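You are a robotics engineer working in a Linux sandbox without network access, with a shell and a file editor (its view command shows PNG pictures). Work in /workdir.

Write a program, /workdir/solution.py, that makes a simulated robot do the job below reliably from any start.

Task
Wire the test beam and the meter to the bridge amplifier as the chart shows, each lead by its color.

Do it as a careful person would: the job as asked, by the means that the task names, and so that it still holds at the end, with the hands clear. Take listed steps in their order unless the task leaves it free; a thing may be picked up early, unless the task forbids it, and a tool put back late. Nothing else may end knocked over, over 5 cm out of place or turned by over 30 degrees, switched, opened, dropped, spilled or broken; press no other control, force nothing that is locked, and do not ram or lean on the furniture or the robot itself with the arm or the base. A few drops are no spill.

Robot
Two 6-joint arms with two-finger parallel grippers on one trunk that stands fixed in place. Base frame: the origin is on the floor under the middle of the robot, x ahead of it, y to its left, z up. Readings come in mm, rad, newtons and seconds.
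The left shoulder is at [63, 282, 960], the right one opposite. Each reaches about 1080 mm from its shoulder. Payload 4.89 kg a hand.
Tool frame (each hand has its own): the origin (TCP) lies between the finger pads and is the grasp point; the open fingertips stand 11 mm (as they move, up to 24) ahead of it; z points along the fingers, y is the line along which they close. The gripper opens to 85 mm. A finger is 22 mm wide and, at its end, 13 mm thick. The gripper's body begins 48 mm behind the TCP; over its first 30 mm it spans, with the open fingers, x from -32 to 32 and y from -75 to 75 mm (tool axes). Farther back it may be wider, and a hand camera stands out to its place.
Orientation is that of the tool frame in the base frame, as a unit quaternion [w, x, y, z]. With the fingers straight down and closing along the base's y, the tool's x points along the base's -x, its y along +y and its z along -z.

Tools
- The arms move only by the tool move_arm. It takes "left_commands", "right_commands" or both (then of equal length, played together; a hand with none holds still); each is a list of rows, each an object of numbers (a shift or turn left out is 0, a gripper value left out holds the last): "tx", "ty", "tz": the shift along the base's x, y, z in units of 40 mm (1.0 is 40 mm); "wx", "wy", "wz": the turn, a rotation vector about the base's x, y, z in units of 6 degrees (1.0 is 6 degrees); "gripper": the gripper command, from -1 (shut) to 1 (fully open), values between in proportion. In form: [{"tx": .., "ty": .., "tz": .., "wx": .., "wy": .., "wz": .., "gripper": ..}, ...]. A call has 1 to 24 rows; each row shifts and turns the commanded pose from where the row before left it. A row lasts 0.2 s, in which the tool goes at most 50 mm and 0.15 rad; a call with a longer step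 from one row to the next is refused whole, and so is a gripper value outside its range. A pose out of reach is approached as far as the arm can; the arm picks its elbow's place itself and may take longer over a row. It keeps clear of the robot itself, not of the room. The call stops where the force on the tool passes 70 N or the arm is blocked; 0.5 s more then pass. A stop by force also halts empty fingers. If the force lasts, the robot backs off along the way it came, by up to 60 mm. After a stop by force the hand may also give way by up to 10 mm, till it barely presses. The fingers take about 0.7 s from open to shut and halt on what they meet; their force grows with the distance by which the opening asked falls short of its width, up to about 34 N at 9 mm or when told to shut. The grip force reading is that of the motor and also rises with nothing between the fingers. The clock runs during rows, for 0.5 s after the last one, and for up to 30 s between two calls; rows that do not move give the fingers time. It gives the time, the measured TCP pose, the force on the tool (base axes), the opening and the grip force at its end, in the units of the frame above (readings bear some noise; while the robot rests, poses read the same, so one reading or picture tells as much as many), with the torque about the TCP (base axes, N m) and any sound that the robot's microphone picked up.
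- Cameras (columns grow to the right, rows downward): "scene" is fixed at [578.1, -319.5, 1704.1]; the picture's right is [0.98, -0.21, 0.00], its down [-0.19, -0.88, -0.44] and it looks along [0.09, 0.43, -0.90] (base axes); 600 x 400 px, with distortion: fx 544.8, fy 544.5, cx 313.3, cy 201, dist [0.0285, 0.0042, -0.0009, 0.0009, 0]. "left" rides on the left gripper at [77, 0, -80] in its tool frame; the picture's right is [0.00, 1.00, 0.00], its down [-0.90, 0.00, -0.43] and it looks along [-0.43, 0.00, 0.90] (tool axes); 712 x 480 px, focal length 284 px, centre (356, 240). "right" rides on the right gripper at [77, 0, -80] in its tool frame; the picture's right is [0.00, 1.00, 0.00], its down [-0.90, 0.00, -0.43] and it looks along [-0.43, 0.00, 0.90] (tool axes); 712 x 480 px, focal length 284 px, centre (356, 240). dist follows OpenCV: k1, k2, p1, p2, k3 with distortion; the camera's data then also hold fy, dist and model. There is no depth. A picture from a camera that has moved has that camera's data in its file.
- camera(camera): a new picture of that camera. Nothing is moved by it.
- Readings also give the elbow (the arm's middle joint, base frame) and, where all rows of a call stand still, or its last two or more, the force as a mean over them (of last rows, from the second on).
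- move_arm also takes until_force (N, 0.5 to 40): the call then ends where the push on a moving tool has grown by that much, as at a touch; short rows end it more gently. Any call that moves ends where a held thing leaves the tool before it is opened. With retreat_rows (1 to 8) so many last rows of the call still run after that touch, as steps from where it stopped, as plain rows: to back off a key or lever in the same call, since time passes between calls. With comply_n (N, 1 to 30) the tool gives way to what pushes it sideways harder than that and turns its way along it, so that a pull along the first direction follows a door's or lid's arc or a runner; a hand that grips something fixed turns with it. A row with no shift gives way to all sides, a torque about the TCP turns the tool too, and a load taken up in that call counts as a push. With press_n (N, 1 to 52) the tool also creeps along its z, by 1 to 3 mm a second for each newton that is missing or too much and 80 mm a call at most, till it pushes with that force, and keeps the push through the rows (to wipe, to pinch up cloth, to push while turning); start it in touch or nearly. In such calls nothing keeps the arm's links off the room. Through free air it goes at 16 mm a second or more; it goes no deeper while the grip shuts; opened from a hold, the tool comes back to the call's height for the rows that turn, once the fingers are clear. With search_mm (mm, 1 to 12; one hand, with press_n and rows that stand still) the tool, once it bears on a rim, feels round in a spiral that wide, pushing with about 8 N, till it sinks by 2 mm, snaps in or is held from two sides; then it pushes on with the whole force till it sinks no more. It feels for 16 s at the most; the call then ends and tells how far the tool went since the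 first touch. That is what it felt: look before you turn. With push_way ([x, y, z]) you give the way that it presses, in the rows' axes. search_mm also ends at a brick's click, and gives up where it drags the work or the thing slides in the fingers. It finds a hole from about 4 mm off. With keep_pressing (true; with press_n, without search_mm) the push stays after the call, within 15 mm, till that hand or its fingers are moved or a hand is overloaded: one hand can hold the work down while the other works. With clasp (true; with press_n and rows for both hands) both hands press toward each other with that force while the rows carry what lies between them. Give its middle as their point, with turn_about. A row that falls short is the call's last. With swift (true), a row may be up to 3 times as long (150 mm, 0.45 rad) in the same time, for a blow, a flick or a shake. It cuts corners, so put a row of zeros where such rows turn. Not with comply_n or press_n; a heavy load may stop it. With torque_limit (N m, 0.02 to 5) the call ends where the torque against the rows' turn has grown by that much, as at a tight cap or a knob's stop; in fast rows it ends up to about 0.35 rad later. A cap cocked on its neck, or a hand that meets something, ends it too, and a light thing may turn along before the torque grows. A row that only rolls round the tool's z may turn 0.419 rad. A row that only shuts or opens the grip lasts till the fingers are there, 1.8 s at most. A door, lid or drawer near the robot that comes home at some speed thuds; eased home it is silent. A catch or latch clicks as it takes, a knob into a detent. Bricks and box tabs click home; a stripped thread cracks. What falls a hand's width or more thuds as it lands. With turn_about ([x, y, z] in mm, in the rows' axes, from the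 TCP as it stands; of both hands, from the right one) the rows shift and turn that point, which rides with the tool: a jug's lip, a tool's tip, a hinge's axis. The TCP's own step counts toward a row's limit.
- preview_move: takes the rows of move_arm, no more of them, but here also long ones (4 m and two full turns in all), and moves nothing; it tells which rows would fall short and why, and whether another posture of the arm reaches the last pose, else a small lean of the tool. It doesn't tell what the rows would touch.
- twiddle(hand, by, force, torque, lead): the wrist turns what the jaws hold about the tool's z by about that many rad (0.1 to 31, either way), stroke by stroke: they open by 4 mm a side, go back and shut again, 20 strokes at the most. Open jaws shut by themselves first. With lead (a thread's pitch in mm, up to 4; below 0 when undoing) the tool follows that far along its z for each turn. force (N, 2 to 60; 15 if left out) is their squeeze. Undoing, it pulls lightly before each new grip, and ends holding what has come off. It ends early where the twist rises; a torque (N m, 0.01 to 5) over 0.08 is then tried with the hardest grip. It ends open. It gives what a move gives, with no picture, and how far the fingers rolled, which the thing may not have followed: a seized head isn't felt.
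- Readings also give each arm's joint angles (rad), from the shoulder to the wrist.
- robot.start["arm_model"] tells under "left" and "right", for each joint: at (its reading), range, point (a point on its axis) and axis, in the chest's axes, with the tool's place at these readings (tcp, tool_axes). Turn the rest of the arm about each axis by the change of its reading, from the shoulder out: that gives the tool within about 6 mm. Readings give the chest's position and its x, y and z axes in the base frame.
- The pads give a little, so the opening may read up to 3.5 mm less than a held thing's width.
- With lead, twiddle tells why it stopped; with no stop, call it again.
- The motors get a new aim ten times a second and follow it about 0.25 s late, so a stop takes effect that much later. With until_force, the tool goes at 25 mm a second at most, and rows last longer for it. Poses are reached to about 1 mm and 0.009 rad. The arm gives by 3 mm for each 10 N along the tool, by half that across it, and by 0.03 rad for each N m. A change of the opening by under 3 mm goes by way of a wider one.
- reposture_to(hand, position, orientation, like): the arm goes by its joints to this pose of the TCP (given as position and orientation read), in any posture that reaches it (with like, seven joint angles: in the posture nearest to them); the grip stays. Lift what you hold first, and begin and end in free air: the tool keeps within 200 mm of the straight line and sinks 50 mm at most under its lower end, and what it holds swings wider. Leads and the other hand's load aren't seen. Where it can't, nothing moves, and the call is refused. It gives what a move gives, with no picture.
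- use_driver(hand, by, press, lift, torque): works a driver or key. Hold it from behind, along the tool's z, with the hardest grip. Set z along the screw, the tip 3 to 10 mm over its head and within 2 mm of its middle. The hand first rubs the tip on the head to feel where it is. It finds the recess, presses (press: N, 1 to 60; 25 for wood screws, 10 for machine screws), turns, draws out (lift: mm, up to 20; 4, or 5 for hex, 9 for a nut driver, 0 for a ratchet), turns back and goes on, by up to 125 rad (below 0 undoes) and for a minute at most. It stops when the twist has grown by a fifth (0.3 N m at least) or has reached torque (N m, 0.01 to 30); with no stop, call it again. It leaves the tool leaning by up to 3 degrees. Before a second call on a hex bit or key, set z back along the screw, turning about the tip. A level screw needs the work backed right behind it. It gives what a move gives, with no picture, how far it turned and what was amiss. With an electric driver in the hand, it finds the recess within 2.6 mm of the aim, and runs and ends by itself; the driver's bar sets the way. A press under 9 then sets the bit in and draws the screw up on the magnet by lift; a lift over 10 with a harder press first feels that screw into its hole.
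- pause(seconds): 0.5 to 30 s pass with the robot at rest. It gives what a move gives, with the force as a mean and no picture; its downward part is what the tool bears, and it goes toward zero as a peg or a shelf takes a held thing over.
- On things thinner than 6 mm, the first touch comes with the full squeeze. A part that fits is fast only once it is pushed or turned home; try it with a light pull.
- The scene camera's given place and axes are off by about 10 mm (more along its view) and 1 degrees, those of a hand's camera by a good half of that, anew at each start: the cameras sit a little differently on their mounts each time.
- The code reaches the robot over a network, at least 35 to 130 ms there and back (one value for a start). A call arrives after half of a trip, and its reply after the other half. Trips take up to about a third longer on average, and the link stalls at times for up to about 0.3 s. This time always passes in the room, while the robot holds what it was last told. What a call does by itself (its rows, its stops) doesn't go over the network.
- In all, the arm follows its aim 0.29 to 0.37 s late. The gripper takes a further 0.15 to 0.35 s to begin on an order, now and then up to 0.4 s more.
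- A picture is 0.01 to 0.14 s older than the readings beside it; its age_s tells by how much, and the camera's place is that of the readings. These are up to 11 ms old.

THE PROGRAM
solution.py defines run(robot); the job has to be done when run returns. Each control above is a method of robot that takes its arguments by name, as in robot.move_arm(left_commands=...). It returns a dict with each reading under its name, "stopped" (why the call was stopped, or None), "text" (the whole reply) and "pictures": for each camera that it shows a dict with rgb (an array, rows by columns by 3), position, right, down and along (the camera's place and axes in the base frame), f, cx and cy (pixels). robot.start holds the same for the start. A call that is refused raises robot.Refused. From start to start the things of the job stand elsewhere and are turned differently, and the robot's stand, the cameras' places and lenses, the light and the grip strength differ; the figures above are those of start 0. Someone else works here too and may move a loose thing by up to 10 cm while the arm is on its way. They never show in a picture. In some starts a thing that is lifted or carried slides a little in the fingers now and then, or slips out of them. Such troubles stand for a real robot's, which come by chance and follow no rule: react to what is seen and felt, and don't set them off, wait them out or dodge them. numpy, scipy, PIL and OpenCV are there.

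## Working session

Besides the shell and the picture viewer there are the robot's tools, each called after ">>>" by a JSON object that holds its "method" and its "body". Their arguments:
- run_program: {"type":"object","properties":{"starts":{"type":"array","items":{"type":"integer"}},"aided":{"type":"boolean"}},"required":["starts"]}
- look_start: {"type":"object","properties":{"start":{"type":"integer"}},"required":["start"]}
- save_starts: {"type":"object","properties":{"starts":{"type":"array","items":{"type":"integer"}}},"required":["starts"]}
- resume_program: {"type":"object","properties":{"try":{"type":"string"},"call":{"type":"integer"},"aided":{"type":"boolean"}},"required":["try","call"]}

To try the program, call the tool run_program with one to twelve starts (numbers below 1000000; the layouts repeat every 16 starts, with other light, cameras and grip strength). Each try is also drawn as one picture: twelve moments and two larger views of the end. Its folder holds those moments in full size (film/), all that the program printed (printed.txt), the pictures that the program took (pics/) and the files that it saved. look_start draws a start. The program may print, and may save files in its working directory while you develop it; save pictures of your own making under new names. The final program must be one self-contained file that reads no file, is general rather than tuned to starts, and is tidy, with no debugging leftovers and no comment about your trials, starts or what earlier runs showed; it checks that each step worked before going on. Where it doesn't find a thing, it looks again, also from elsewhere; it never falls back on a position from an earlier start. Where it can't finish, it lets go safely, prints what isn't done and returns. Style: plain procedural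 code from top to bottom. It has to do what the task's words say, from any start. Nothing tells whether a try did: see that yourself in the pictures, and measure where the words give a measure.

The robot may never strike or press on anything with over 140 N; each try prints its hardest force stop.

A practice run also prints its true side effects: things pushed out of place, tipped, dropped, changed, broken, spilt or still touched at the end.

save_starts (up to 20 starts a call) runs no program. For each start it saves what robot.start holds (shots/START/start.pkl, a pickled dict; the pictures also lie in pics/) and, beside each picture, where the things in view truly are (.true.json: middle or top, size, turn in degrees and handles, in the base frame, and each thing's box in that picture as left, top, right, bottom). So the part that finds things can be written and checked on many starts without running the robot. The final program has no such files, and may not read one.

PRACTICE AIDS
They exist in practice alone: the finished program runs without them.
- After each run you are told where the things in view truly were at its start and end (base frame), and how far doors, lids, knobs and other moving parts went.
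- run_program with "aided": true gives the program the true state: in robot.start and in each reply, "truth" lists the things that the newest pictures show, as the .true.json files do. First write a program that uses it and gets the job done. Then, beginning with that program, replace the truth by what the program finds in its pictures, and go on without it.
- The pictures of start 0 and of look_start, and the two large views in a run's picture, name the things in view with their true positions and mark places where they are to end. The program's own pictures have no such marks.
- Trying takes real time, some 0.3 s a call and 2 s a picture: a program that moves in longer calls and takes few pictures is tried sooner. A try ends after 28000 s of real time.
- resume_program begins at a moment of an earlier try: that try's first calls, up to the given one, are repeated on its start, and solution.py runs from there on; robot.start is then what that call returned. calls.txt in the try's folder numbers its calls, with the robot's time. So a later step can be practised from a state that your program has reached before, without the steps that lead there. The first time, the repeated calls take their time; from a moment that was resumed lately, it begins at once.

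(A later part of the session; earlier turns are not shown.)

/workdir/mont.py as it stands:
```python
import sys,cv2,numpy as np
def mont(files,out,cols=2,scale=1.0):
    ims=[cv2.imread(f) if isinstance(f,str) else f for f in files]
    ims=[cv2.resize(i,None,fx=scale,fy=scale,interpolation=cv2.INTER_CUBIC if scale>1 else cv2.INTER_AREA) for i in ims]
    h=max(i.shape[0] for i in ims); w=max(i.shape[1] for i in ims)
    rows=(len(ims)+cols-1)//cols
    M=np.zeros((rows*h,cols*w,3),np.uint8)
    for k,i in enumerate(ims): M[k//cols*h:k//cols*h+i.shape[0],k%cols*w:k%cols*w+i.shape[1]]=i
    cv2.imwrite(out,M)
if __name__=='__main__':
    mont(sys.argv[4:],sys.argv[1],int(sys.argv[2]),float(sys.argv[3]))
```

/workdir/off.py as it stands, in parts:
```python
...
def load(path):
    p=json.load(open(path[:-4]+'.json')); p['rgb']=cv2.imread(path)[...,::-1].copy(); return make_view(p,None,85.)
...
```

>>> {"method": "run_program", "body": {"starts": [48,49,50,51,52,53,54,57,62]}}

```text
start 48: the program ran to its end; ended at 672 s after 406 calls; force stops 0; side effects: none; picture: runs/013_start48/film.png
truly, at the start (base frame, mm): red lead middle [612.0, -109.0, 743.0]; red plug middle [531.0, -26.0, 746.0], turned 27.0 degrees; red plug middle [595.0, 6.0, 746.0], turned 27.0 degrees; black lead middle [351.0, -43.0, 743.0]; black plug middle [379.0, 70.0, 746.0], turned -32.0 degrees; black plug middle [440.0, 32.0, 746.0], turned -32.0 degrees; green lead middle [841.0, -94.0, 743.0]; green plug middle [781.0, 5.0, 746.0], turned 13.0 degrees; green plug middle [850.0, 22.0, 746.0], turned 13.0 degrees; blue lead middle [686.0, -115.0, 744.0]; blue plug middle [666.0, -1.0, 746.0], turned -8.0 degrees; blue plug middle [737.0, -10.0, 746.0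], turned -8.0 degrees; yellow lead middle [944.0, -27.0, 743.0]; yellow plug middle [890.0, 14.0, 746.0], turned 7.0 degrees; wiring chart middle [731.0, 372.0, 873.0], turned -4.0 degrees
truly, at the end (base frame, mm): red lead middle [600.0, -7.0, 765.0]; red plug middle [517.0, 95.0, 785.0], turned 0.0 degrees; red plug middle [686.0, 97.0, 785.0], turned 0.0 degrees; black lead middle [603.0, 6.0, 767.0]; black plug middle [481.0, 97.0, 785.0], turned 0.0 degrees; black plug middle [722.0, 96.0, 785.0], turned 0.0 degrees; green lead middle [672.0, -5.0, 761.0]; green plug middle [589.0, 97.0, 785.0], turned 0.0 degrees; green plug middle [758.0, 96.0, 785.0], turned 0.0 degrees; blue lead middle [673.0, 6.0, 767.0]; blue plug middle [553.0, 97.0, 785.0], turned 0.0 degrees; blue plug middle [794.0, 96.0, 785.0], turned 0.0 degrees; yellow lead middle [884.0, 7.0, 755.0]; yellow plug middle [830.0, 96.0, 785.0], turned 0.0 degrees
51 sockets sighted, median miss 0.25 px
All leads are wired as the chart shows.

start 49: the program ran to its end; ended at 665 s after 397 calls; force stops 0; side effects: none; picture: runs/013_start49/film.png
truly, at the start (base frame, mm): red lead middle [555.0, -129.0, 744.0]; red plug middle [558.0, -13.0, 746.0], turned -19.0 degrees; red plug middle [625.0, -36.0, 746.0], turned -19.0 degrees; black lead middle [477.0, -106.0, 743.0]; black plug middle [392.0, -28.0, 746.0], turned 30.0 degrees; black plug middle [453.0, 9.0, 746.0], turned 27.0 degrees; green lead middle [788.0, -92.0, 743.0]; green plug middle [735.0, 11.0, 746.0], turned 9.0 degrees; green plug middle [805.0, 23.0, 746.0], turned 9.0 degrees; blue lead middle [612.0, -83.0, 743.0]; blue plug middle [609.0, 34.0, 746.0], turned -18.0 degrees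; blue plug middle [678.0, 12.0, 746.0], turned -18.0 degrees; yellow lead middle [885.0, -30.0, 743.0]; yellow plug middle [842.0, 10.0, 746.0], turned -8.0 degrees; wiring chart middle [650.0, 340.0, 873.0], turned 10.0 degrees
truly, at the end (base frame, mm): red lead middle [545.0, -5.0, 762.0]; red plug middle [467.0, 97.0, 785.0], turned 0.0 degrees; red plug middle [636.0, 96.0, 785.0], turned 0.0 degrees; black lead middle [552.0, 6.0, 769.0]; black plug middle [431.0, 97.0, 785.0], turned 0.0 degrees; black plug middle [672.0, 97.0, 785.0], turned 0.0 degrees; green lead middle [622.0, -7.0, 764.0]; green plug middle [539.0, 96.0, 785.0], turned 0.0 degrees; green plug middle [708.0, 96.0, 785.0], turned 0.0 degrees; blue lead middle [623.0, 8.0, 764.0]; blue plug middle [503.0, 97.0, 785.0], turned 0.0 degrees; blue plug middle [744.0, 97.0, 785.0], turned 0.0 degrees; yellow lead middle [834.0, 8.0, 755.0]; yellow plug middle [780.0, 97.0, 785.0], turned 0.0 degrees; wiring chart middle [650.0, 340.0, 873.0], turned 10.0 degrees
50 sockets sighted, median miss 0.18 px
All leads are wired as the chart shows.

start 50: the program ran to its end; ended at 580 s after 353 calls; force stops 0; side effects: none; picture: runs/013_start50/film.png
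truly, at the start (base frame, mm): red lead middle [453.0, -209.0, 743.0]; red plug middle [420.0, -97.0, 746.0], turned -2.0 degrees; red plug middle [492.0, -100.0, 746.0], turned -2.0 degrees; black lead middle [278.0, -194.0, 743.0]; black plug middle [293.0, -79.0, 746.0], turned -25.0 degrees; black plug middle [358.0, -109.0, 746.0], turned -25.0 degrees; green lead middle [740.0, -174.0, 743.0]; green plug middle [678.0, -76.0, 746.0], turned 15.0 degrees; green plug middle [747.0, -58.0, 746.0], turned 15.0 degrees; blue lead middle [582.0, -186.0, 743.0]; blue plug middle [543.0, -76.0, 746.0], turned 2.0 degrees; blue plug middle [614.0, -74.0, 746.0], turned 2.0 degrees; yellow lead middle [848.0, -126.0, 743.0]; yellow plug middle [810.0, -82.0, 746.0], turned -2.0 degrees; wiring chart middle [576.0, 274.0, 873.0], turned -8.0 degrees
truly, at the end (base frame, mm): red lead middle [503.0, -105.0, 761.0]; red plug middle [417.0, -4.0, 785.0], turned 0.0 degrees; red plug middle [586.0, -3.0, 785.0], turned 0.0 degrees; black lead middle [501.0, -95.0, 769.0]; black plug middle [381.0, -4.0, 785.0], turned 0.0 degrees; black plug middle [622.0, -4.0, 785.0], turned 0.0 degrees; green lead middle [575.0, -107.0, 767.0]; green plug middle [489.0, -4.0, 785.0], turned 0.0 degrees; green plug middle [658.0, -3.0, 785.0], turned 0.0 degrees; blue lead middle [573.0, -94.0, 768.0]; blue plug middle [453.0, -3.0, 785.0], turned 0.0 degrees; blue plug middle [694.0, -3.0, 785.0], turned 0.0 degrees; yellow lead middle [783.0, -93.0, 755.0]; yellow plug middle [730.0, -4.0, 785.0], turned 0.0 degrees; wiring chart middle [576.0, 274.0, 873.0], turned -8.0 degrees
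50 sockets sighted, median miss 0.20 px
All leads are wired as the chart shows.

start 51: the program ran to its end; ended at 651 s after 389 calls; force stops 0; side effects: none; picture: runs/013_start51/film.png
truly, at the start (base frame, mm): red lead middle [466.0, -216.0, 743.0]; red plug middle [440.0, -102.0, 746.0], turned -5.0 degrees; red plug middle [511.0, -109.0, 746.0], turned -5.0 degrees; black lead middle [314.0, -247.0, 743.0]; black plug middle [305.0, -131.0, 746.0], turned -14.0 degrees; black plug middle [375.0, -148.0, 746.0], turned -14.0 degrees; green lead middle [711.0, -199.0, 743.0]; green plug middle [681.0, -87.0, 746.0], turned -3.0 degrees; green plug middle [753.0, -90.0, 746.0], turned -3.0 degrees; blue lead middle [600.0, -262.0, 742.0]; blue plug middle [580.0, -148.0, 746.0], turned -8.0 degrees; blue plug middle [651.0, -158.0, 746.0], turned -8.0 degrees; yellow lead middle [840.0, -161.0, 743.0]; yellow plug middle [821.0, -89.0, 746.0], turned -4.0 degrees; wiring chart middle [573.0, 206.0, 873.0], turned -6.0 degrees
truly, at the end (base frame, mm): red lead middle [493.0, -151.0, 764.0]; red plug middle [417.0, -54.0, 785.0], turned 0.0 degrees; red plug middle [586.0, -53.0, 785.0], turned 0.0 degrees; black lead middle [501.0, -144.0, 764.0]; black plug middle [381.0, -55.0, 785.0], turned 0.0 degrees; black plug middle [622.0, -54.0, 785.0], turned 0.0 degrees; green lead middle [573.0, -156.0, 762.0]; green plug middle [489.0, -54.0, 785.0], turned 0.0 degrees; green plug middle [658.0, -53.0, 785.0], turned 0.0 degrees; blue lead middle [572.0, -143.0, 764.0]; blue plug middle [453.0, -53.0, 785.0], turned 0.0 degrees; blue plug middle [694.0, -53.0, 785.0], turned 0.0 degrees; yellow lead middle [794.0,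 -143.0, 752.0]; yellow plug middle [730.0, -54.0, 785.0], turned 0.0 degrees
50 sockets sighted, median miss 0.21 px
All leads are wired as the chart shows.

start 52: the program ran to its end; ended at 657 s after 394 calls; force stops 0; side effects: none; picture: runs/013_start52/film.png
truly, at the start (base frame, mm): red lead middle [601.0, -261.0, 744.0]; red plug middle [573.0, -148.0, 746.0], turned -3.0 degrees; red plug middle [644.0, -153.0, 746.0], turned -4.0 degrees; black lead middle [540.0, -262.0, 742.0]; black plug middle [462.0, -176.0, 746.0], turned 24.0 degrees; black plug middle [527.0, -147.0, 746.0], turned 24.0 degrees; green lead middle [850.0, -210.0, 743.0]; green plug middle [807.0, -102.0, 746.0], turned 4.0 degrees; green plug middle [878.0, -97.0, 746.0], turned 4.0 degrees; blue lead middle [695.0, -233.0, 743.0]; blue plug middle [684.0, -117.0, 746.0], turned -13.0 degrees; blue plug middle [754.0, -133.0, 746.0], turned -13.0 degrees; yellow lead middle [981.0, -166.0, 743.0]; yellow plug middle [947.0, -103.0, 746.0], turned -8.0 degrees; wiring chart middle [728.0, 241.0, 873.0], turned -3.0 degrees
truly, at the end (base frame, mm): red lead middle [651.0, -156.0, 761.0]; red plug middle [567.0, -53.0, 785.0], turned 0.0 degrees; red plug middle [736.0, -54.0, 785.0], turned 0.0 degrees; black lead middle [652.0, -145.0, 769.0]; black plug middle [531.0, -54.0, 785.0], turned 0.0 degrees; black plug middle [772.0, -54.0, 785.0], turned 0.0 degrees; green lead middle [722.0, -157.0, 766.0]; green plug middle [639.0, -54.0, 785.0], turned 0.0 degrees; green plug middle [808.0, -53.0, 785.0], turned 0.0 degrees; blue lead middle [724.0, -144.0, 768.0]; blue plug middle [603.0, -53.0, 785.0], turned 0.0 degrees; blue plug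 middle [844.0, -53.0, 785.0], turned 0.0 degrees; yellow lead middle [934.0, -142.0, 755.0]; yellow plug middle [880.0, -53.0, 785.0], turned 0.0 degrees
50 sockets sighted, median miss 0.15 px
All leads are wired as the chart shows.

start 53: the program ran to its end; ended at 584 s after 357 calls; force stops 0; side effects: none; picture: runs/013_start53/film.png
truly, at the start (base frame, mm): red lead middle [538.0, -101.0, 743.0]; red plug middle [531.0, 15.0, 746.0], turned -14.0 degrees; red plug middle [600.0, -3.0, 746.0], turned -14.0 degrees; black lead middle [379.0, -94.0, 743.0]; black plug middle [388.0, 21.0, 746.0], turned -23.0 degrees; black plug middle [454.0, -6.0, 746.0], turned -23.0 degrees; green lead middle [834.0, -77.0, 743.0]; green plug middle [765.0, 17.0, 746.0], turned 19.0 degrees; green plug middle [833.0, 39.0, 746.0], turned 19.0 degrees; blue lead middle [698.0, -62.0, 743.0]; blue plug middle [644.0, 41.0, 746.0], turned 10.0 degrees; blue plug middle [715.0, 53.0, 746.0], turned 10.0 degrees; yellow lead middle [930.0, -19.0, 743.0]; yellow plug middle [882.0, 39.0, 746.0], turned 0.0 degrees; wiring chart middle [660.0, 355.0, 873.0], turned 6.0 degrees
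truly, at the end (base frame, mm): red lead middle [603.0, -6.0, 760.0]; red plug middle [517.0, 96.0, 785.0], turned 0.0 degrees; red plug middle [686.0, 96.0, 785.0], turned 0.0 degrees; black lead middle [602.0, 6.0, 769.0]; black plug middle [481.0, 97.0, 785.0], turned 0.0 degrees; black plug middle [722.0, 97.0, 785.0], turned 0.0 degrees; green lead middle [675.0, -7.0, 766.0]; green plug middle [589.0, 96.0, 785.0], turned 0.0 degrees; green plug middle [758.0, 97.0, 785.0], turned 0.0 degrees; blue lead middle [673.0, 5.0, 767.0]; blue plug middle [553.0, 96.0, 785.0], turned 0.0 degrees; blue plug middle [794.0, 96.0, 785.0], turned 0.0 degrees; yellow lead middle [885.0, 7.0, 754.0]; yellow plug middle [830.0, 96.0, 785.0], turned 0.0 degrees; wiring chart middle [660.0, 355.0, 873.0], turned 6.0 degrees
50 sockets sighted, median miss 0.20 px
All leads are wired as the chart shows.

start 54: the program ran to its end; ended at 716 s after 448 calls; force stops 0; side effects: none; picture: runs/013_start54/film.png
truly, at the start (base frame, mm): red lead middle [579.0, -250.0, 742.0]; red plug middle [521.0, -149.0, 746.0], turned 12.0 degrees; red plug middle [590.0, -135.0, 746.0], turned 13.0 degrees; black lead middle [345.0, -192.0, 743.0]; black plug middle [340.0, -76.0, 746.0], turned -16.0 degrees; black plug middle [409.0, -95.0, 746.0], turned -15.0 degrees; green lead middle [766.0, -180.0, 743.0]; green plug middle [676.0, -106.0, 746.0], turned 33.0 degrees; green plug middle [736.0, -68.0, 746.0], turned 33.0 degrees; blue lead middle [587.0, -181.0, 743.0]; blue plug middle [526.0, -82.0, 746.0], turned 13.0 degrees; blue plug middle [596.0, -65.0, 746.0], turned 13.0 degrees; yellow lead middle [865.0, -105.0, 743.0]; yellow plug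 middle [819.0, -42.0, 746.0], turned 2.0 degrees; wiring chart middle [561.0, 237.0, 873.0], turned -12.0 degrees
truly, at the end (base frame, mm): red lead middle [493.0, -104.0, 763.0]; red plug middle [417.0, -3.0, 785.0], turned 0.0 degrees; red plug middle [586.0, -3.0, 785.0], turned 0.0 degrees; black lead middle [506.0, -92.0, 763.0]; black plug middle [381.0, -4.0, 785.0], turned 0.0 degrees; black plug middle [622.0, -4.0, 785.0], turned 0.0 degrees; green lead middle [568.0, -104.0, 765.0]; green plug middle [489.0, -4.0, 785.0], turned 1.0 degrees; green plug middle [658.0, -3.0, 785.0], turned 0.0 degrees; blue lead middle [571.0, -92.0, 765.0]; blue plug middle [453.0, -3.0, 785.0], turned 0.0 degrees; blue plug middle [694.0, -4.0, 785.0], turned 0.0 degrees; yellow lead middle [797.0, -92.0, 754.0]; yellow plug middle [730.0, -3.0, 785.0], turned 0.0 degrees; wiring chart middle [561.0, 237.0, 873.0], turned -12.0 degrees
50 sockets sighted, median miss 0.26 px
All leads are wired as the chart shows.

start 57: the program ran to its end; ended at 680 s after 405 calls; force stops 0; side effects: none; picture: runs/013_start57/film.png
truly, at the start (base frame, mm): red lead middle [558.0, -93.0, 743.0]; red plug middle [589.0, 15.0, 746.0], turned -37.0 degrees; red plug middle [649.0, -17.0, 746.0], turned -31.0 degrees; black lead middle [464.0, -60.0, 743.0]; black plug middle [424.0, 48.0, 746.0], turned 4.0 degrees; black plug middle [494.0, 53.0, 746.0], turned 3.0 degrees; green lead middle [799.0, -76.0, 743.0]; green plug middle [826.0, 37.0, 746.0], turned -33.0 degrees; green plug middle [896.0, -6.0, 746.0], turned -36.0 degrees; blue lead middle [731.0, -137.0, 742.0]; blue plug middle [673.0, -25.0, 746.0], turned 11.0 degrees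; blue plug middle [839.0, -56.0, 746.0], turned -56.0 degrees; yellow lead middle [987.0, -25.0, 743.0]; yellow plug middle [939.0, 24.0, 746.0], turned 1.0 degrees; wiring chart middle [767.0, 377.0, 873.0], turned -2.0 degrees
truly, at the end (base frame, mm): red lead middle [641.0, 0.0, 764.0]; red plug middle [567.0, 97.0, 785.0], turned 0.0 degrees; red plug middle [736.0, 97.0, 785.0], turned 0.0 degrees; black lead middle [651.0, 7.0, 764.0]; black plug middle [531.0, 97.0, 785.0], turned 0.0 degrees; black plug middle [772.0, 97.0, 785.0], turned 0.0 degrees; green lead middle [721.0, -7.0, 770.0]; green plug middle [639.0, 97.0, 785.0], turned 0.0 degrees; green plug middle [808.0, 97.0, 785.0], turned 0.0 degrees; blue lead middle [719.0, 11.0, 770.0]; blue plug middle [603.0, 97.0, 785.0], turned 0.0 degrees; blue plug middle [844.0, 97.0, 785.0], turned 179.0 degrees; yellow lead middle [935.0, 8.0, 755.0]; yellow plug middle [880.0, 97.0, 785.0], turned 0.0 degrees
50 sockets sighted, median miss 0.17 px
All leads are wired as the chart shows.

start 62: the program ran to its end; ended at 915 s after 556 calls; force stops 0; side effects: none; picture: runs/013_start62/film.png
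truly, at the start (base frame, mm): red lead middle [707.0, -234.0, 738.0]; red plug middle [677.0, -122.0, 746.0], turned -3.0 degrees; red plug middle [748.0, -126.0, 746.0], turned -3.0 degrees; black lead middle [571.0, -196.0, 742.0]; black plug middle [555.0, -81.0, 746.0], turned -9.0 degrees; black plug middle [626.0, -93.0, 747.0], turned -10.0 degrees; green lead middle [863.0, -117.0, 743.0]; green plug middle [824.0, -7.0, 746.0], turned 2.0 degrees; green plug middle [895.0, -5.0, 746.0], turned 2.0 degrees; blue lead middle [658.0, -109.0, 743.0]; blue plug middle [688.0, 4.0, 746.0], turned -33.0 degrees; blue plug middle [748.0, -35.0, 746.0], turned -33.0 degrees; yellow lead middle [979.0, -63.0, 743.0]; yellow plug middle [940.0, 7.0, 746.0], turned -1.0 degrees; wiring chart middle [816.0, 292.0, 873.0], turned 8.0 degrees
truly, at the end (base frame, mm): red lead middle [657.0, -54.0, 762.0]; red plug middle [567.0, 46.0, 785.0], turned 0.0 degrees; red plug middle [736.0, 47.0, 785.0], turned 0.0 degrees; black lead middle [651.0, -41.0, 762.0]; black plug middle [531.0, 47.0, 785.0], turned 0.0 degrees; black plug middle [772.0, 47.0, 785.0], turned 0.0 degrees; green lead middle [723.0, -55.0, 762.0]; green plug middle [639.0, 47.0, 785.0], turned 0.0 degrees; green plug middle [808.0, 46.0, 785.0], turned 0.0 degrees; blue lead middle [721.0, -46.0, 770.0]; blue plug middle [603.0, 46.0, 785.0], turned 0.0 degrees; blue plug middle [844.0, 46.0, 785.0], turned 0.0 degrees; yellow lead middle [945.0, -43.0, 752.0]; yellow plug middle [880.0, 46.0, 785.0], turned 0.0 degrees
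50 sockets sighted, median miss 0.24 px
All leads are wired as the chart shows.
```

```bash
cd /workdir && for s in 48 49 50 51 52 53 54 57 62; do echo "=== $s  tugs $(grep -c tugged runs/013_start$s/log.txt)"; grep "!!\|miss\|snag\|lay down\|not found\|False\|gap\|plans 0\|None mess" runs/013_start$s/log.txt | cut -c1-170 | head -20; done; cat runs/013_start*/log.txt | grep "in socket" | awk '{print $(NF-2),$(NF-1),$NF}' | sort -k3 -n | sed -n '1p;$p'; grep -v "touch\|snap\|home\|pairs\|seen\|in socket" runs/013_start62/log.txt | cut -c1-150
```

```text
=== 48  tugs 4
=== 49  tugs 4
=== 50  tugs 2
=== 51  tugs 2
c331 t557 v44 outcome yellow amplifier False
c333 t565 v44 lay down [822.0 -235.3 746.1] True True
c361 t616 v47 miss -0.17 [-0.10 -9.80 0.10]
c366 t622 v47 miss -0.20 [-1.00 -8.90 0.10]
=== 52  tugs 3
c112 t174 v20 gap 0.20
=== 53  tugs 2
c170 t274 v26 miss 0.72 [-2.60 -9.70 1.80]
=== 54  tugs 6
=== 57  tugs 4
=== 62  tugs 8
c142 t231 v24 miss 1.61 [-4.30 -8.50 -0.20]
c346 t568 v46 gap 0.00
c486 t798 v61 outcome yellow amplifier False
c488 t805 v61 lay down [939.2 -136.1 745.8] True True
c509 t841 v63 outcome yellow amplifier False
c510 t844 v63 lay down [904.4 -136.1 745.8] True True
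1.00 0.57 -2.82
1.00 0.75 0.80
c41 t50 v12 wiring {'red': [('beam', 1), ('amplifier', 0)], 'black': [('beam', 0), ('amplifier', 1)], 'green': [('beam', 3), ('amplifier', 2)], 'blue'
c44 t52 v13 leads (red black green blue yellow) (4.00 2.00 3.00 42.0 5.50)
c44 t52 v13 lead black (([553.6 -89.5] 81.3 0.92) ([624.2 -101.8] 81.6 0.92))
c47 t61 v14 grasp [623.8 -102.2 745.8] 80.1 0.91 (15 80.1) mess 216.0
c50 t64 v15 tug plans 984 True
c50 t64 v15 tug 14.0 [614.4 -185.9 741.3] 88.5 2 60.0 to [639.9 -135.8 745.8]
c59 t81 v15 tugged True [0.25 -0.02] 2.90 None
c67 t91 v16 leads (red black green blue yellow) (3.00 -1.00 2.00 41.0 5.50)
c67 t91 v16 lead black (([640.3 -137.1] 90.3 0.95) ([555.5 -92.7] 90.9 0.92))
c70 t98 v17 grasp [639.6 -137.1 745.8] 90.3 0.92 (15 90.3) mess 12.0
c89 t134 v18 outcome black amplifier True
c96 t142 v19 leads (red black green blue yellow) (3.00 13.0 2.00 41.0 5.50)
c96 t142 v19 lead green (([895.0 -14.6] 89.7 0.92) ([823.3 -16.2] 91.3 0.89))
c99 t151 v20 grasp [823.3 -15.9 745.8] 91.5 0.91 (15 91.5) mess 0.00
c118 t187 v21 outcome green beam True
c125 t195 v22 leads (red black green blue yellow) (3.00 13.0 -7.00 40.0 5.50)
c125 t195 v22 lead green (([880.3 -12.8] 34.8 0.91))
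c128 t204 v23 grasp [880.2 -12.4 745.8] 34.8 0.92 (15 34.8) mess 0.00
c142 t231 v24 miss 1.61 [-4.30 -8.50 -0.20]
c151 t242 v24 outcome green amplifier True
c158 t250 v25 leads (red black blue yellow) (3.00 13.0 40.0 4.50)
c158 t250 v25 lead red (([747.8 -134.8] 86.5 0.88) ([677.6 -132.5] 88.4 0.87))
c161 t258 v26 grasp [677.5 -130.5 745.8] 87.8 0.82 (15 87.8) mess 284.0
c164 t260 v27 tug plans 510 True
c164 t260 v27 tug 8.00 [673.6 -187.1 741.5] 78.3 2 30.0 to [597.5 -45.8 745.8]
c173 t280 v27 tugged True [-0.08 -0.23] 2.30 None
c181 t290 v28 leads (red black blue yellow) (0.00 14.0 21.0 4.50)
c181 t290 v28 lead red (([749.0 -131.7] 45.9 0.87) ([634.0 -62.3] 42.9 0.79))
c184 t297 v29 tug plans 857 True
c184 t297 v29 tug 68.0 [610.2 -86.7 742.9] 54.5 2 10.0 to [570.9 -135.8 745.8]
c193 t316 v29 tugged True [0.29 -0.16] 1.70 None
c201 t326 v30 leads (red black blue yellow) (0.00 -7.00 20.0 4.50)
c201 t326 v30 lead black (([551.8 -85.2] 162.7 0.92))
c204 t333 v31 grasp [551.3 -85.1 745.8] 162.3 0.90 (15 162.3) mess 0.00
c222 t366 v32 outcome black beam True
c229 t375 v33 leads (red blue yellow) (-1.00 0.00 4.50)
c229 t375 v33 lead red (([572.0 -135.3] 78.7 0.92) ([748.2 -131.8] 43.5 0.92))
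c232 t381 v34 grasp [571.6 -135.3 745.8] 78.9 0.92 (15 78.9) mess 0.00
c253 t417 v35 outcome red beam True
c260 t426 v36 leads (red blue yellow) (-7.00 0.00 4.50)
c260 t426 v36 lead red (([748.5 -128.2] 21.6 0.91))
c263 t431 v37 grasp [748.1 -128.3 745.8] 21.6 0.93 (15 21.6) mess 116.0
c266 t434 v38 tug plans 295 True
c266 t434 v38 tug 28.0 [715.3 -140.0 742.9] 14.8 2 10.0 to [652.3 -120.8 745.8]
c275 t453 v38 tugged True [-0.12 0.28] 2.50 None
c283 t462 v39 leads (red blue yellow) (-7.00 20.0 4.50)
c283 t462 v39 lead red (([674.9 -133.2] 50.0 0.87))
c286 t468 v40 grasp [674.4 -132.8 745.8] 51.2 0.90 (15 51.2) mess 172.0
c289 t470 v41 tug plans 685 True
c289 t470 v41 tug 74.0 [625.2 -174.3 741.4] 25.8 2 40.0 to [642.7 -120.8 745.8]
c298 t489 v41 tugged True [-0.21 0.08] 0.30 None
c306 t498 v42 leads (red blue yellow) (-7.00 20.0 4.50)
c306 t498 v42 lead red (([660.2 -123.3] 75.8 0.90))
c309 t504 v43 grasp [659.9 -123.4 745.8] 75.8 0.91 (15 75.8) mess 28.0
c329 t540 v44 outcome red amplifier True
c336 t549 v45 leads (blue yellow) (0.00 4.50)
c336 t549 v45 lead blue (([742.7 -42.2] 53.8 0.88) ([681.9 0.68] 52.3 0.85))
c339 t553 v46 tug plans 1064 True
c339 t553 v46 tug 17.0 [689.4 -125.5 741.3] 59.0 2 75.0 to [775.0 -136.0 745.8]
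c346 t568 v46 gap 0.00
c353 t576 v47 leads (blue yellow) (-3.00 4.50)
c353 t576 v47 lead blue (([681.6 1.08] 52.3 0.87) ([742.6 -40.9] 52.9 0.71))
c356 t581 v48 tug plans 432 True
c356 t581 v48 tug 24.0 [596.5 -101.2 741.3] 77.8 2 110.0 to [585.4 -105.8 745.8]
c366 t603 v48 tugged True [0.25 -0.17] 0.60 None
c374 t613 v49 leads (blue yellow) (-3.00 4.50)
c374 t613 v49 lead blue (([622.0 -111.7] 78.3 0.87) ([696.3 -88.2] 64.3 0.85))
c377 t617 v50 tug plans 1079 True
c377 t617 v50 tug 4.00 [614.8 -146.1 742.9] 77.5 2 10.0 to [605.6 -135.8 745.8]
c386 t634 v50 tugged True [0.10 -0.16] 2.70 None
c394 t643 v51 leads (blue yellow) (-3.00 4.50)
c394 t643 v51 lead blue (([605.0 -132.5] 88.4 0.92) ([695.9 -88.6] 64.3 0.83))
c397 t648 v52 grasp [696.4 -88.1 745.8] 62.3 0.78 (15 62.3) mess 524.0
c400 t650 v53 tug plans 1260 True
c400 t650 v53 tug 6.00 [677.0 -129.7 741.9] 74.5 2 20.0 to [759.5 -135.9 745.8]
c408 t669 v53 tugged True [0.07 0.06] 3.00 None
c416 t679 v54 leads (blue yellow) (-3.00 4.50)
c416 t679 v54 lead blue (([760.2 -134.2] 80.1 0.92) ([609.5 -132.8] 107.9 0.91))
c419 t683 v55 grasp [760.0 -134.4 745.8] 80.1 0.92 (15 80.1) mess 12.0
c438 t718 v56 outcome blue amplifier True
c445 t727 v57 leads (blue yellow) (-9.00 4.50)
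c445 t727 v57 lead blue (([624.5 -124.2] 173.5 0.92))
c448 t732 v58 grasp [623.5 -124.2 745.8] 173.5 0.92 (15 173.5) mess 40.0
c468 t769 v59 outcome blue beam True
c475 t777 v60 leads (yellow) (4.50)
c475 t777 v60 lead yellow (([939.4 -2.28] 88.3 0.99))
c478 t781 v61 grasp [939.3 -1.74 745.8] 87.8 0.96 (32 87.8) mess 0.00
c486 t798 v61 outcome yellow amplifier False
c488 t805 v61 lay down [939.2 -136.1 745.8] True True
c498 t821 v62 leads (yellow) (1.50)
c498 t821 v62 lead yellow (([936.5 -132.8] 122.0 0.97))
c501 t825 v63 grasp [936.4 -132.6 745.8] 122.3 0.95 (15 92.3) mess 0.00
c509 t841 v63 outcome yellow amplifier False
c510 t844 v63 lay down [904.4 -136.1 745.8] True True
c520 t859 v64 leads (yellow) (1.50)
c520 t859 v64 lead yellow (([903.6 -129.7] 119.3 0.96))
c523 t863 v65 grasp [903.5 -129.3 745.8] 119.3 0.94 (15 119.3) mess 0.00
c542 t898 v66 outcome yellow amplifier True
```

View /workdir/runs/013_start57/film.png

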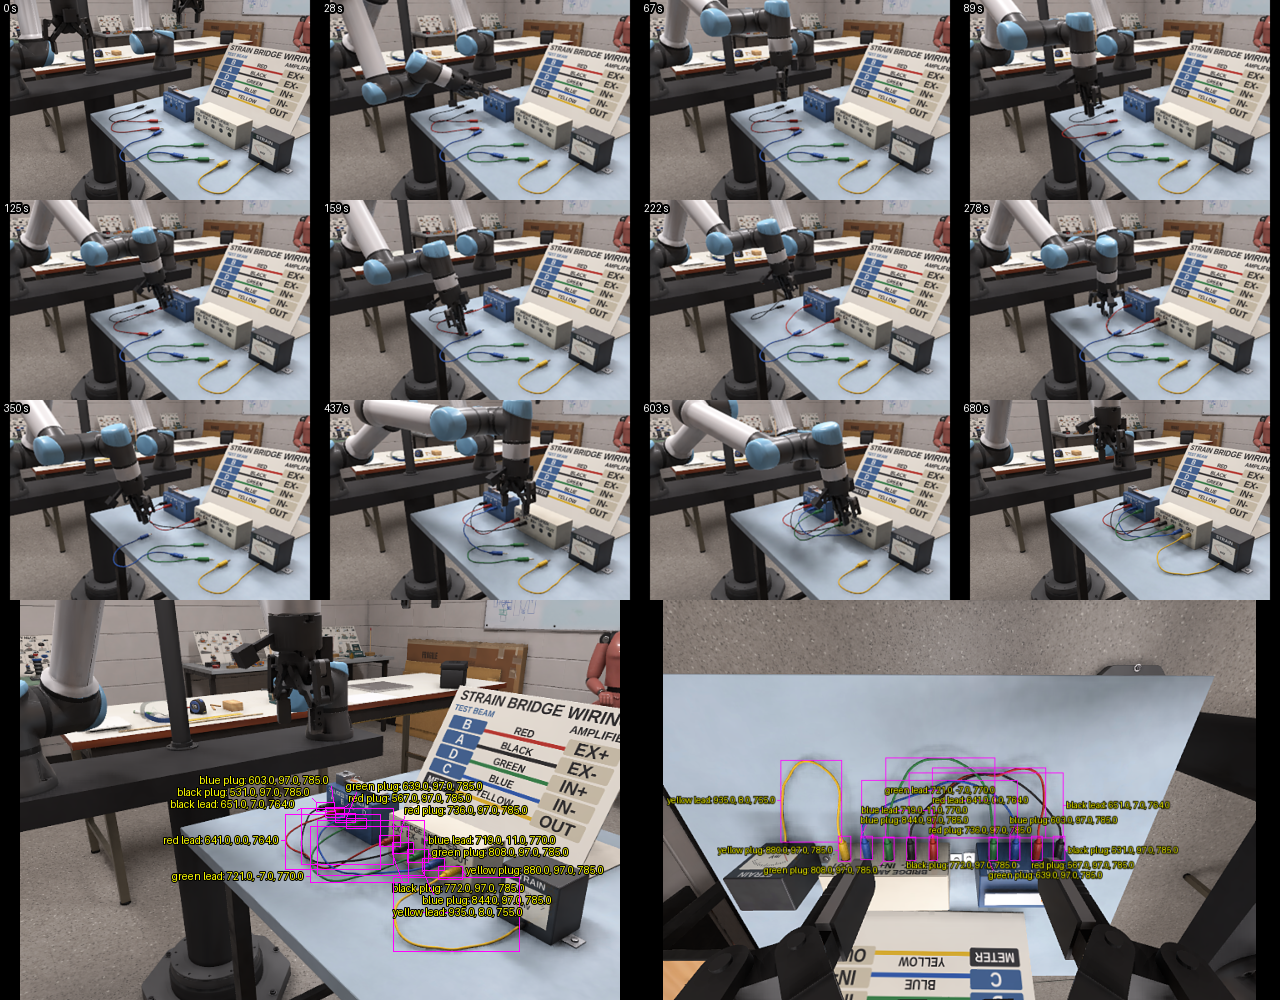

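```bash
cd /workdir && grep -A14 "lead yellow" runs/013_start51/log.txt | head -40 | cut -c1-150; grep -h "seen" runs/013_start*/log.txt | awk '{printf "%s/%s/%s ", $5,$9,$11} END{print ""}'; grep -h "home" runs/013_start*/log.txt | awk '{printf "%s,%s,%s  ", $5,$6,$7} END{print ""}' | tr -d '[]'; python3 - <<'EOF'
import pickle,cv2,numpy as np
from mont import mont
ims=[]
for run,idx in (('013_start57',[-2]),('013_start62',[13,25,28,45,51])):
    d=pickle.load(open('runs/%s/data.pkl'%run,'rb'))
    for a in idx:
        im=d['data'][a]['pic']['rgb'][0:330,40:672,::-1][::-1,::-1]
        im=cv2.resize((255*(im/255.)**.75).astype(np.uint8),None,fx=1.2,fy=1.2,interpolation=cv2.INTER_CUBIC); cv2.putText(im,run[9:]+':'+str(a),(5,22),0,.8,(0,255,255),2); ims.append(im)
mont(ims,'v/m.png',2)
EOF
```

```text
c318 t535 v42 lead yellow (([821.6 -97.5] 84.5 0.98))
c321 t540 v43 grasp [822.0 -97.4 746.1] 83.4 0.79 (15 83.4) mess 0.00
c326 t550 v43 touch 0.14
c331 t557 v44 seen -3.36 side -0.46 tip 14.1 edges 0.63
c331 t557 v44 outcome yellow amplifier False
c333 t565 v44 lay down [822.0 -235.3 746.1] True True
c343 t581 v45 leads (yellow) (1.50)
c343 t581 v45 lead yellow (([819.4 -230.8] 122.3 0.97))
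c346 t585 v46 grasp [820.4 -230.0 746.1] 121.7 0.95 (15 121.7) mess 0.00
c351 t596 v46 touch 0.04
c356 t603 v47 seen -0.14 side -1.22 tip -1.53 edges 0.63
c361 t616 v47 miss -0.17 [-0.10 -9.80 0.10]
c366 t622 v47 miss -0.20 [-1.00 -8.90 0.10]
c375 t634 v47 snap 14.9 [-1.90 -9.90 0.60]
c375 t634 v47 home [-0.73 -0.89 -0.71] 0 -1.50
c375 t634 v47 outcome yellow amplifier True
c382 t642 v48 in socket red beam 1.00 0.57 -2.65
c382 t642 v48 in socket black beam 1.00 0.71 -2.64
c382 t642 v48 in socket green beam 1.00 0.66 -1.68
c382 t642 v48 in socket blue beam 1.00 0.61 -1.32
c385 t646 v49 in socket red amplifier 1.00 0.72 0.20
c385 t646 v49 in socket black amplifier 1.00 0.84 0.00
-0.76/-1.53/0.76 -0.41/-2.33/0.67 -0.27/-3.93/0.63 -0.62/-2.33/0.71 -0.76/-3.13/0.62 -0.68/-3.93/0.63 -0.27/5.13/0.57 -1.04/-0.80/0.91 -0.41/-1.53/0.69 -0.41/-0.80/0.72 -0.55/-0.80/0.81 0.00/-3.13/0.72 -0.27/-1.53/0.74 -0.55/0.00/0.74 -0.76/-0.80/0.92 0.01/-3.13/0.68 -0.49/-2.33/0.64 -0.41/-1.53/0.61 -0.27/-2.40/0.67 -0.90/-3.13/0.67 -0.62/-2.33/0.76 -0.14/-2.33/0.72 -0.89/-1.53/0.58 -1.17/0.00/0.88 -0.55/0.00/0.57 -0.49/-3.87/0.63 -0.55/-2.33/0.60 -0.13/-1.60/0.64 -0.14/0.00/0.68 -0.27/-3.13/0.72 -0.41/0.00/0.77 0.27/2.33/0.60 -1.17/0.00/0.82 -0.90/-3.13/0.62 -0.76/-1.53/0.67 -3.36/14.1/0.63 -0.14/-1.53/0.63 0.28/-1.53/0.67 0.27/-4.67/0.62 0.14/-1.53/0.64 0.00/-3.13/0.72 -0.42/-1.53/0.81 -0.76/-1.53/0.84 -0.41/-3.13/0.63 -0.14/-3.13/0.69 -0.27/-2.33/0.62 0.00/-2.33/0.68 -0.55/-1.53/0.71 -0.49/-1.53/0.74 -1.03/-3.13/0.79 -0.41/-1.53/0.84 -0.76/-3.13/0.92 -0.90/-0.80/0.67 -0.27/-2.80/0.67 -0.41/-1.53/0.71 -0.27/-3.13/0.67 -0.76/-2.33/0.73 0.41/0.00/0.72 -0.41/-2.33/0.73 -0.76/-0.80/0.75 -1.31/0.00/0.86 -0.14/0.80/0.59 -0.76/-3.13/0.64 -1.31/3.53/0.55 -0.76/0.80/0.75 -0.76/-2.33/0.76 -0.90/0.00/0.95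 -1.17/-0.80/0.86 -0.62/-0.80/0.73 -0.76/-1.53/0.71 -0.76/-1.53/0.51 -1.03/-1.53/0.68 -1.03/-2.33/0.61 -0.62/-0.80/0.90 -1.45/-0.73/0.70 0.55/2.33/0.72 -0.90/-1.60/0.91 0.76/-6.67/0.65 -0.76/-2.33/0.79 -0.27/-1.53/0.72 -1.17/-2.33/0.81 -0.27/-3.60/0.72 
0.86,0.53,-0.33  0.87,-1.87,-0.07  0.87,-1.87,0.13  1.16,1.52,0.17  0.66,-1.09,0.17  0.57,-1.23,0.33  0.77,-1.65,0.03  0.96,1.31,0.07  0.97,-0.87,0.23  -0.27,0.80,0.08  -0.39,0.16,0.12  -0.27,0.52,-0.62  -0.59,-1.06,0.22  -0.19,-0.09,0.02  0.03,-0.77,-0.02  -0.07,-0.98,-0.32  -0.19,-1.40,0.52  -0.39,0.27,0.12  0.62,-0.23,0.21  0.79,-0.95,0.49  0.62,0.15,0.21  0.69,0.34,-0.20  0.42,-0.81,0.11  0.59,-0.16,-1.51  0.42,-0.35,-0.20  0.49,-0.49,0.19  0.42,-1.79,0.20  -1.23,0.59,0.09  -0.76,-1.27,0.31  -0.76,-0.03,0.51  -1.33,0.68,0.09  -0.73,-0.97,0.18  -1.06,-1.59,0.11  -0.56,-1.70,0.91  -0.83,0.94,0.59  -0.73,-0.89,-0.71  0.87,-1.58,-0.09  1.24,1.00,0.19  0.76,0.20,-0.28  0.94,0.97,-0.11  1.17,-0.45,-0.19  0.94,1.36,0.09  0.74,-0.92,-0.11  0.87,-0.43,0.02  0.37,0.25,0.51  -0.74,-1.46,-0.31  -0.50,-1.59,0.21  -0.44,-1.75,0.09  -0.80,-1.52,0.51  -0.44,0.20,0.69  -0.50,-0.69,0.11  -0.34,-0.02,0.29  -0.70,-1.86,-0.49  -0.44,-0.63,-0.31  0.50,-0.49,-0.03  0.38,-0.12,-0.07  0.38,-0.83,-0.37  0.60,1.21,-0.03  0.48,-1.21,-0.17  0.70,1.18,0.47  0.48,0.46,0.23  0.80,-0.46,0.17  0.38,-0.45,0.13  -0.47,0.88,-0.22  -0.41,0.12,-0.28  -0.21,0.22,0.42  0.03,-0.15,0.08  -0.37,1.42,-0.62  -0.31,0.51,-0.98  -0.37,0.96,-0.02  -0.51,0.12,0.12  -0.61,0.30,-0.08  0.39,-0.52,0.47  0.63,0.67,0.22  0.29,-0.65,1.27  0.43,1.06,-0.07  0.33,-0.37,-0.47  0.09,0.05,0.57  0.49,-1.56,0.17  0.23,0.53,0.73  0.28,-0.53,-0.22  
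```

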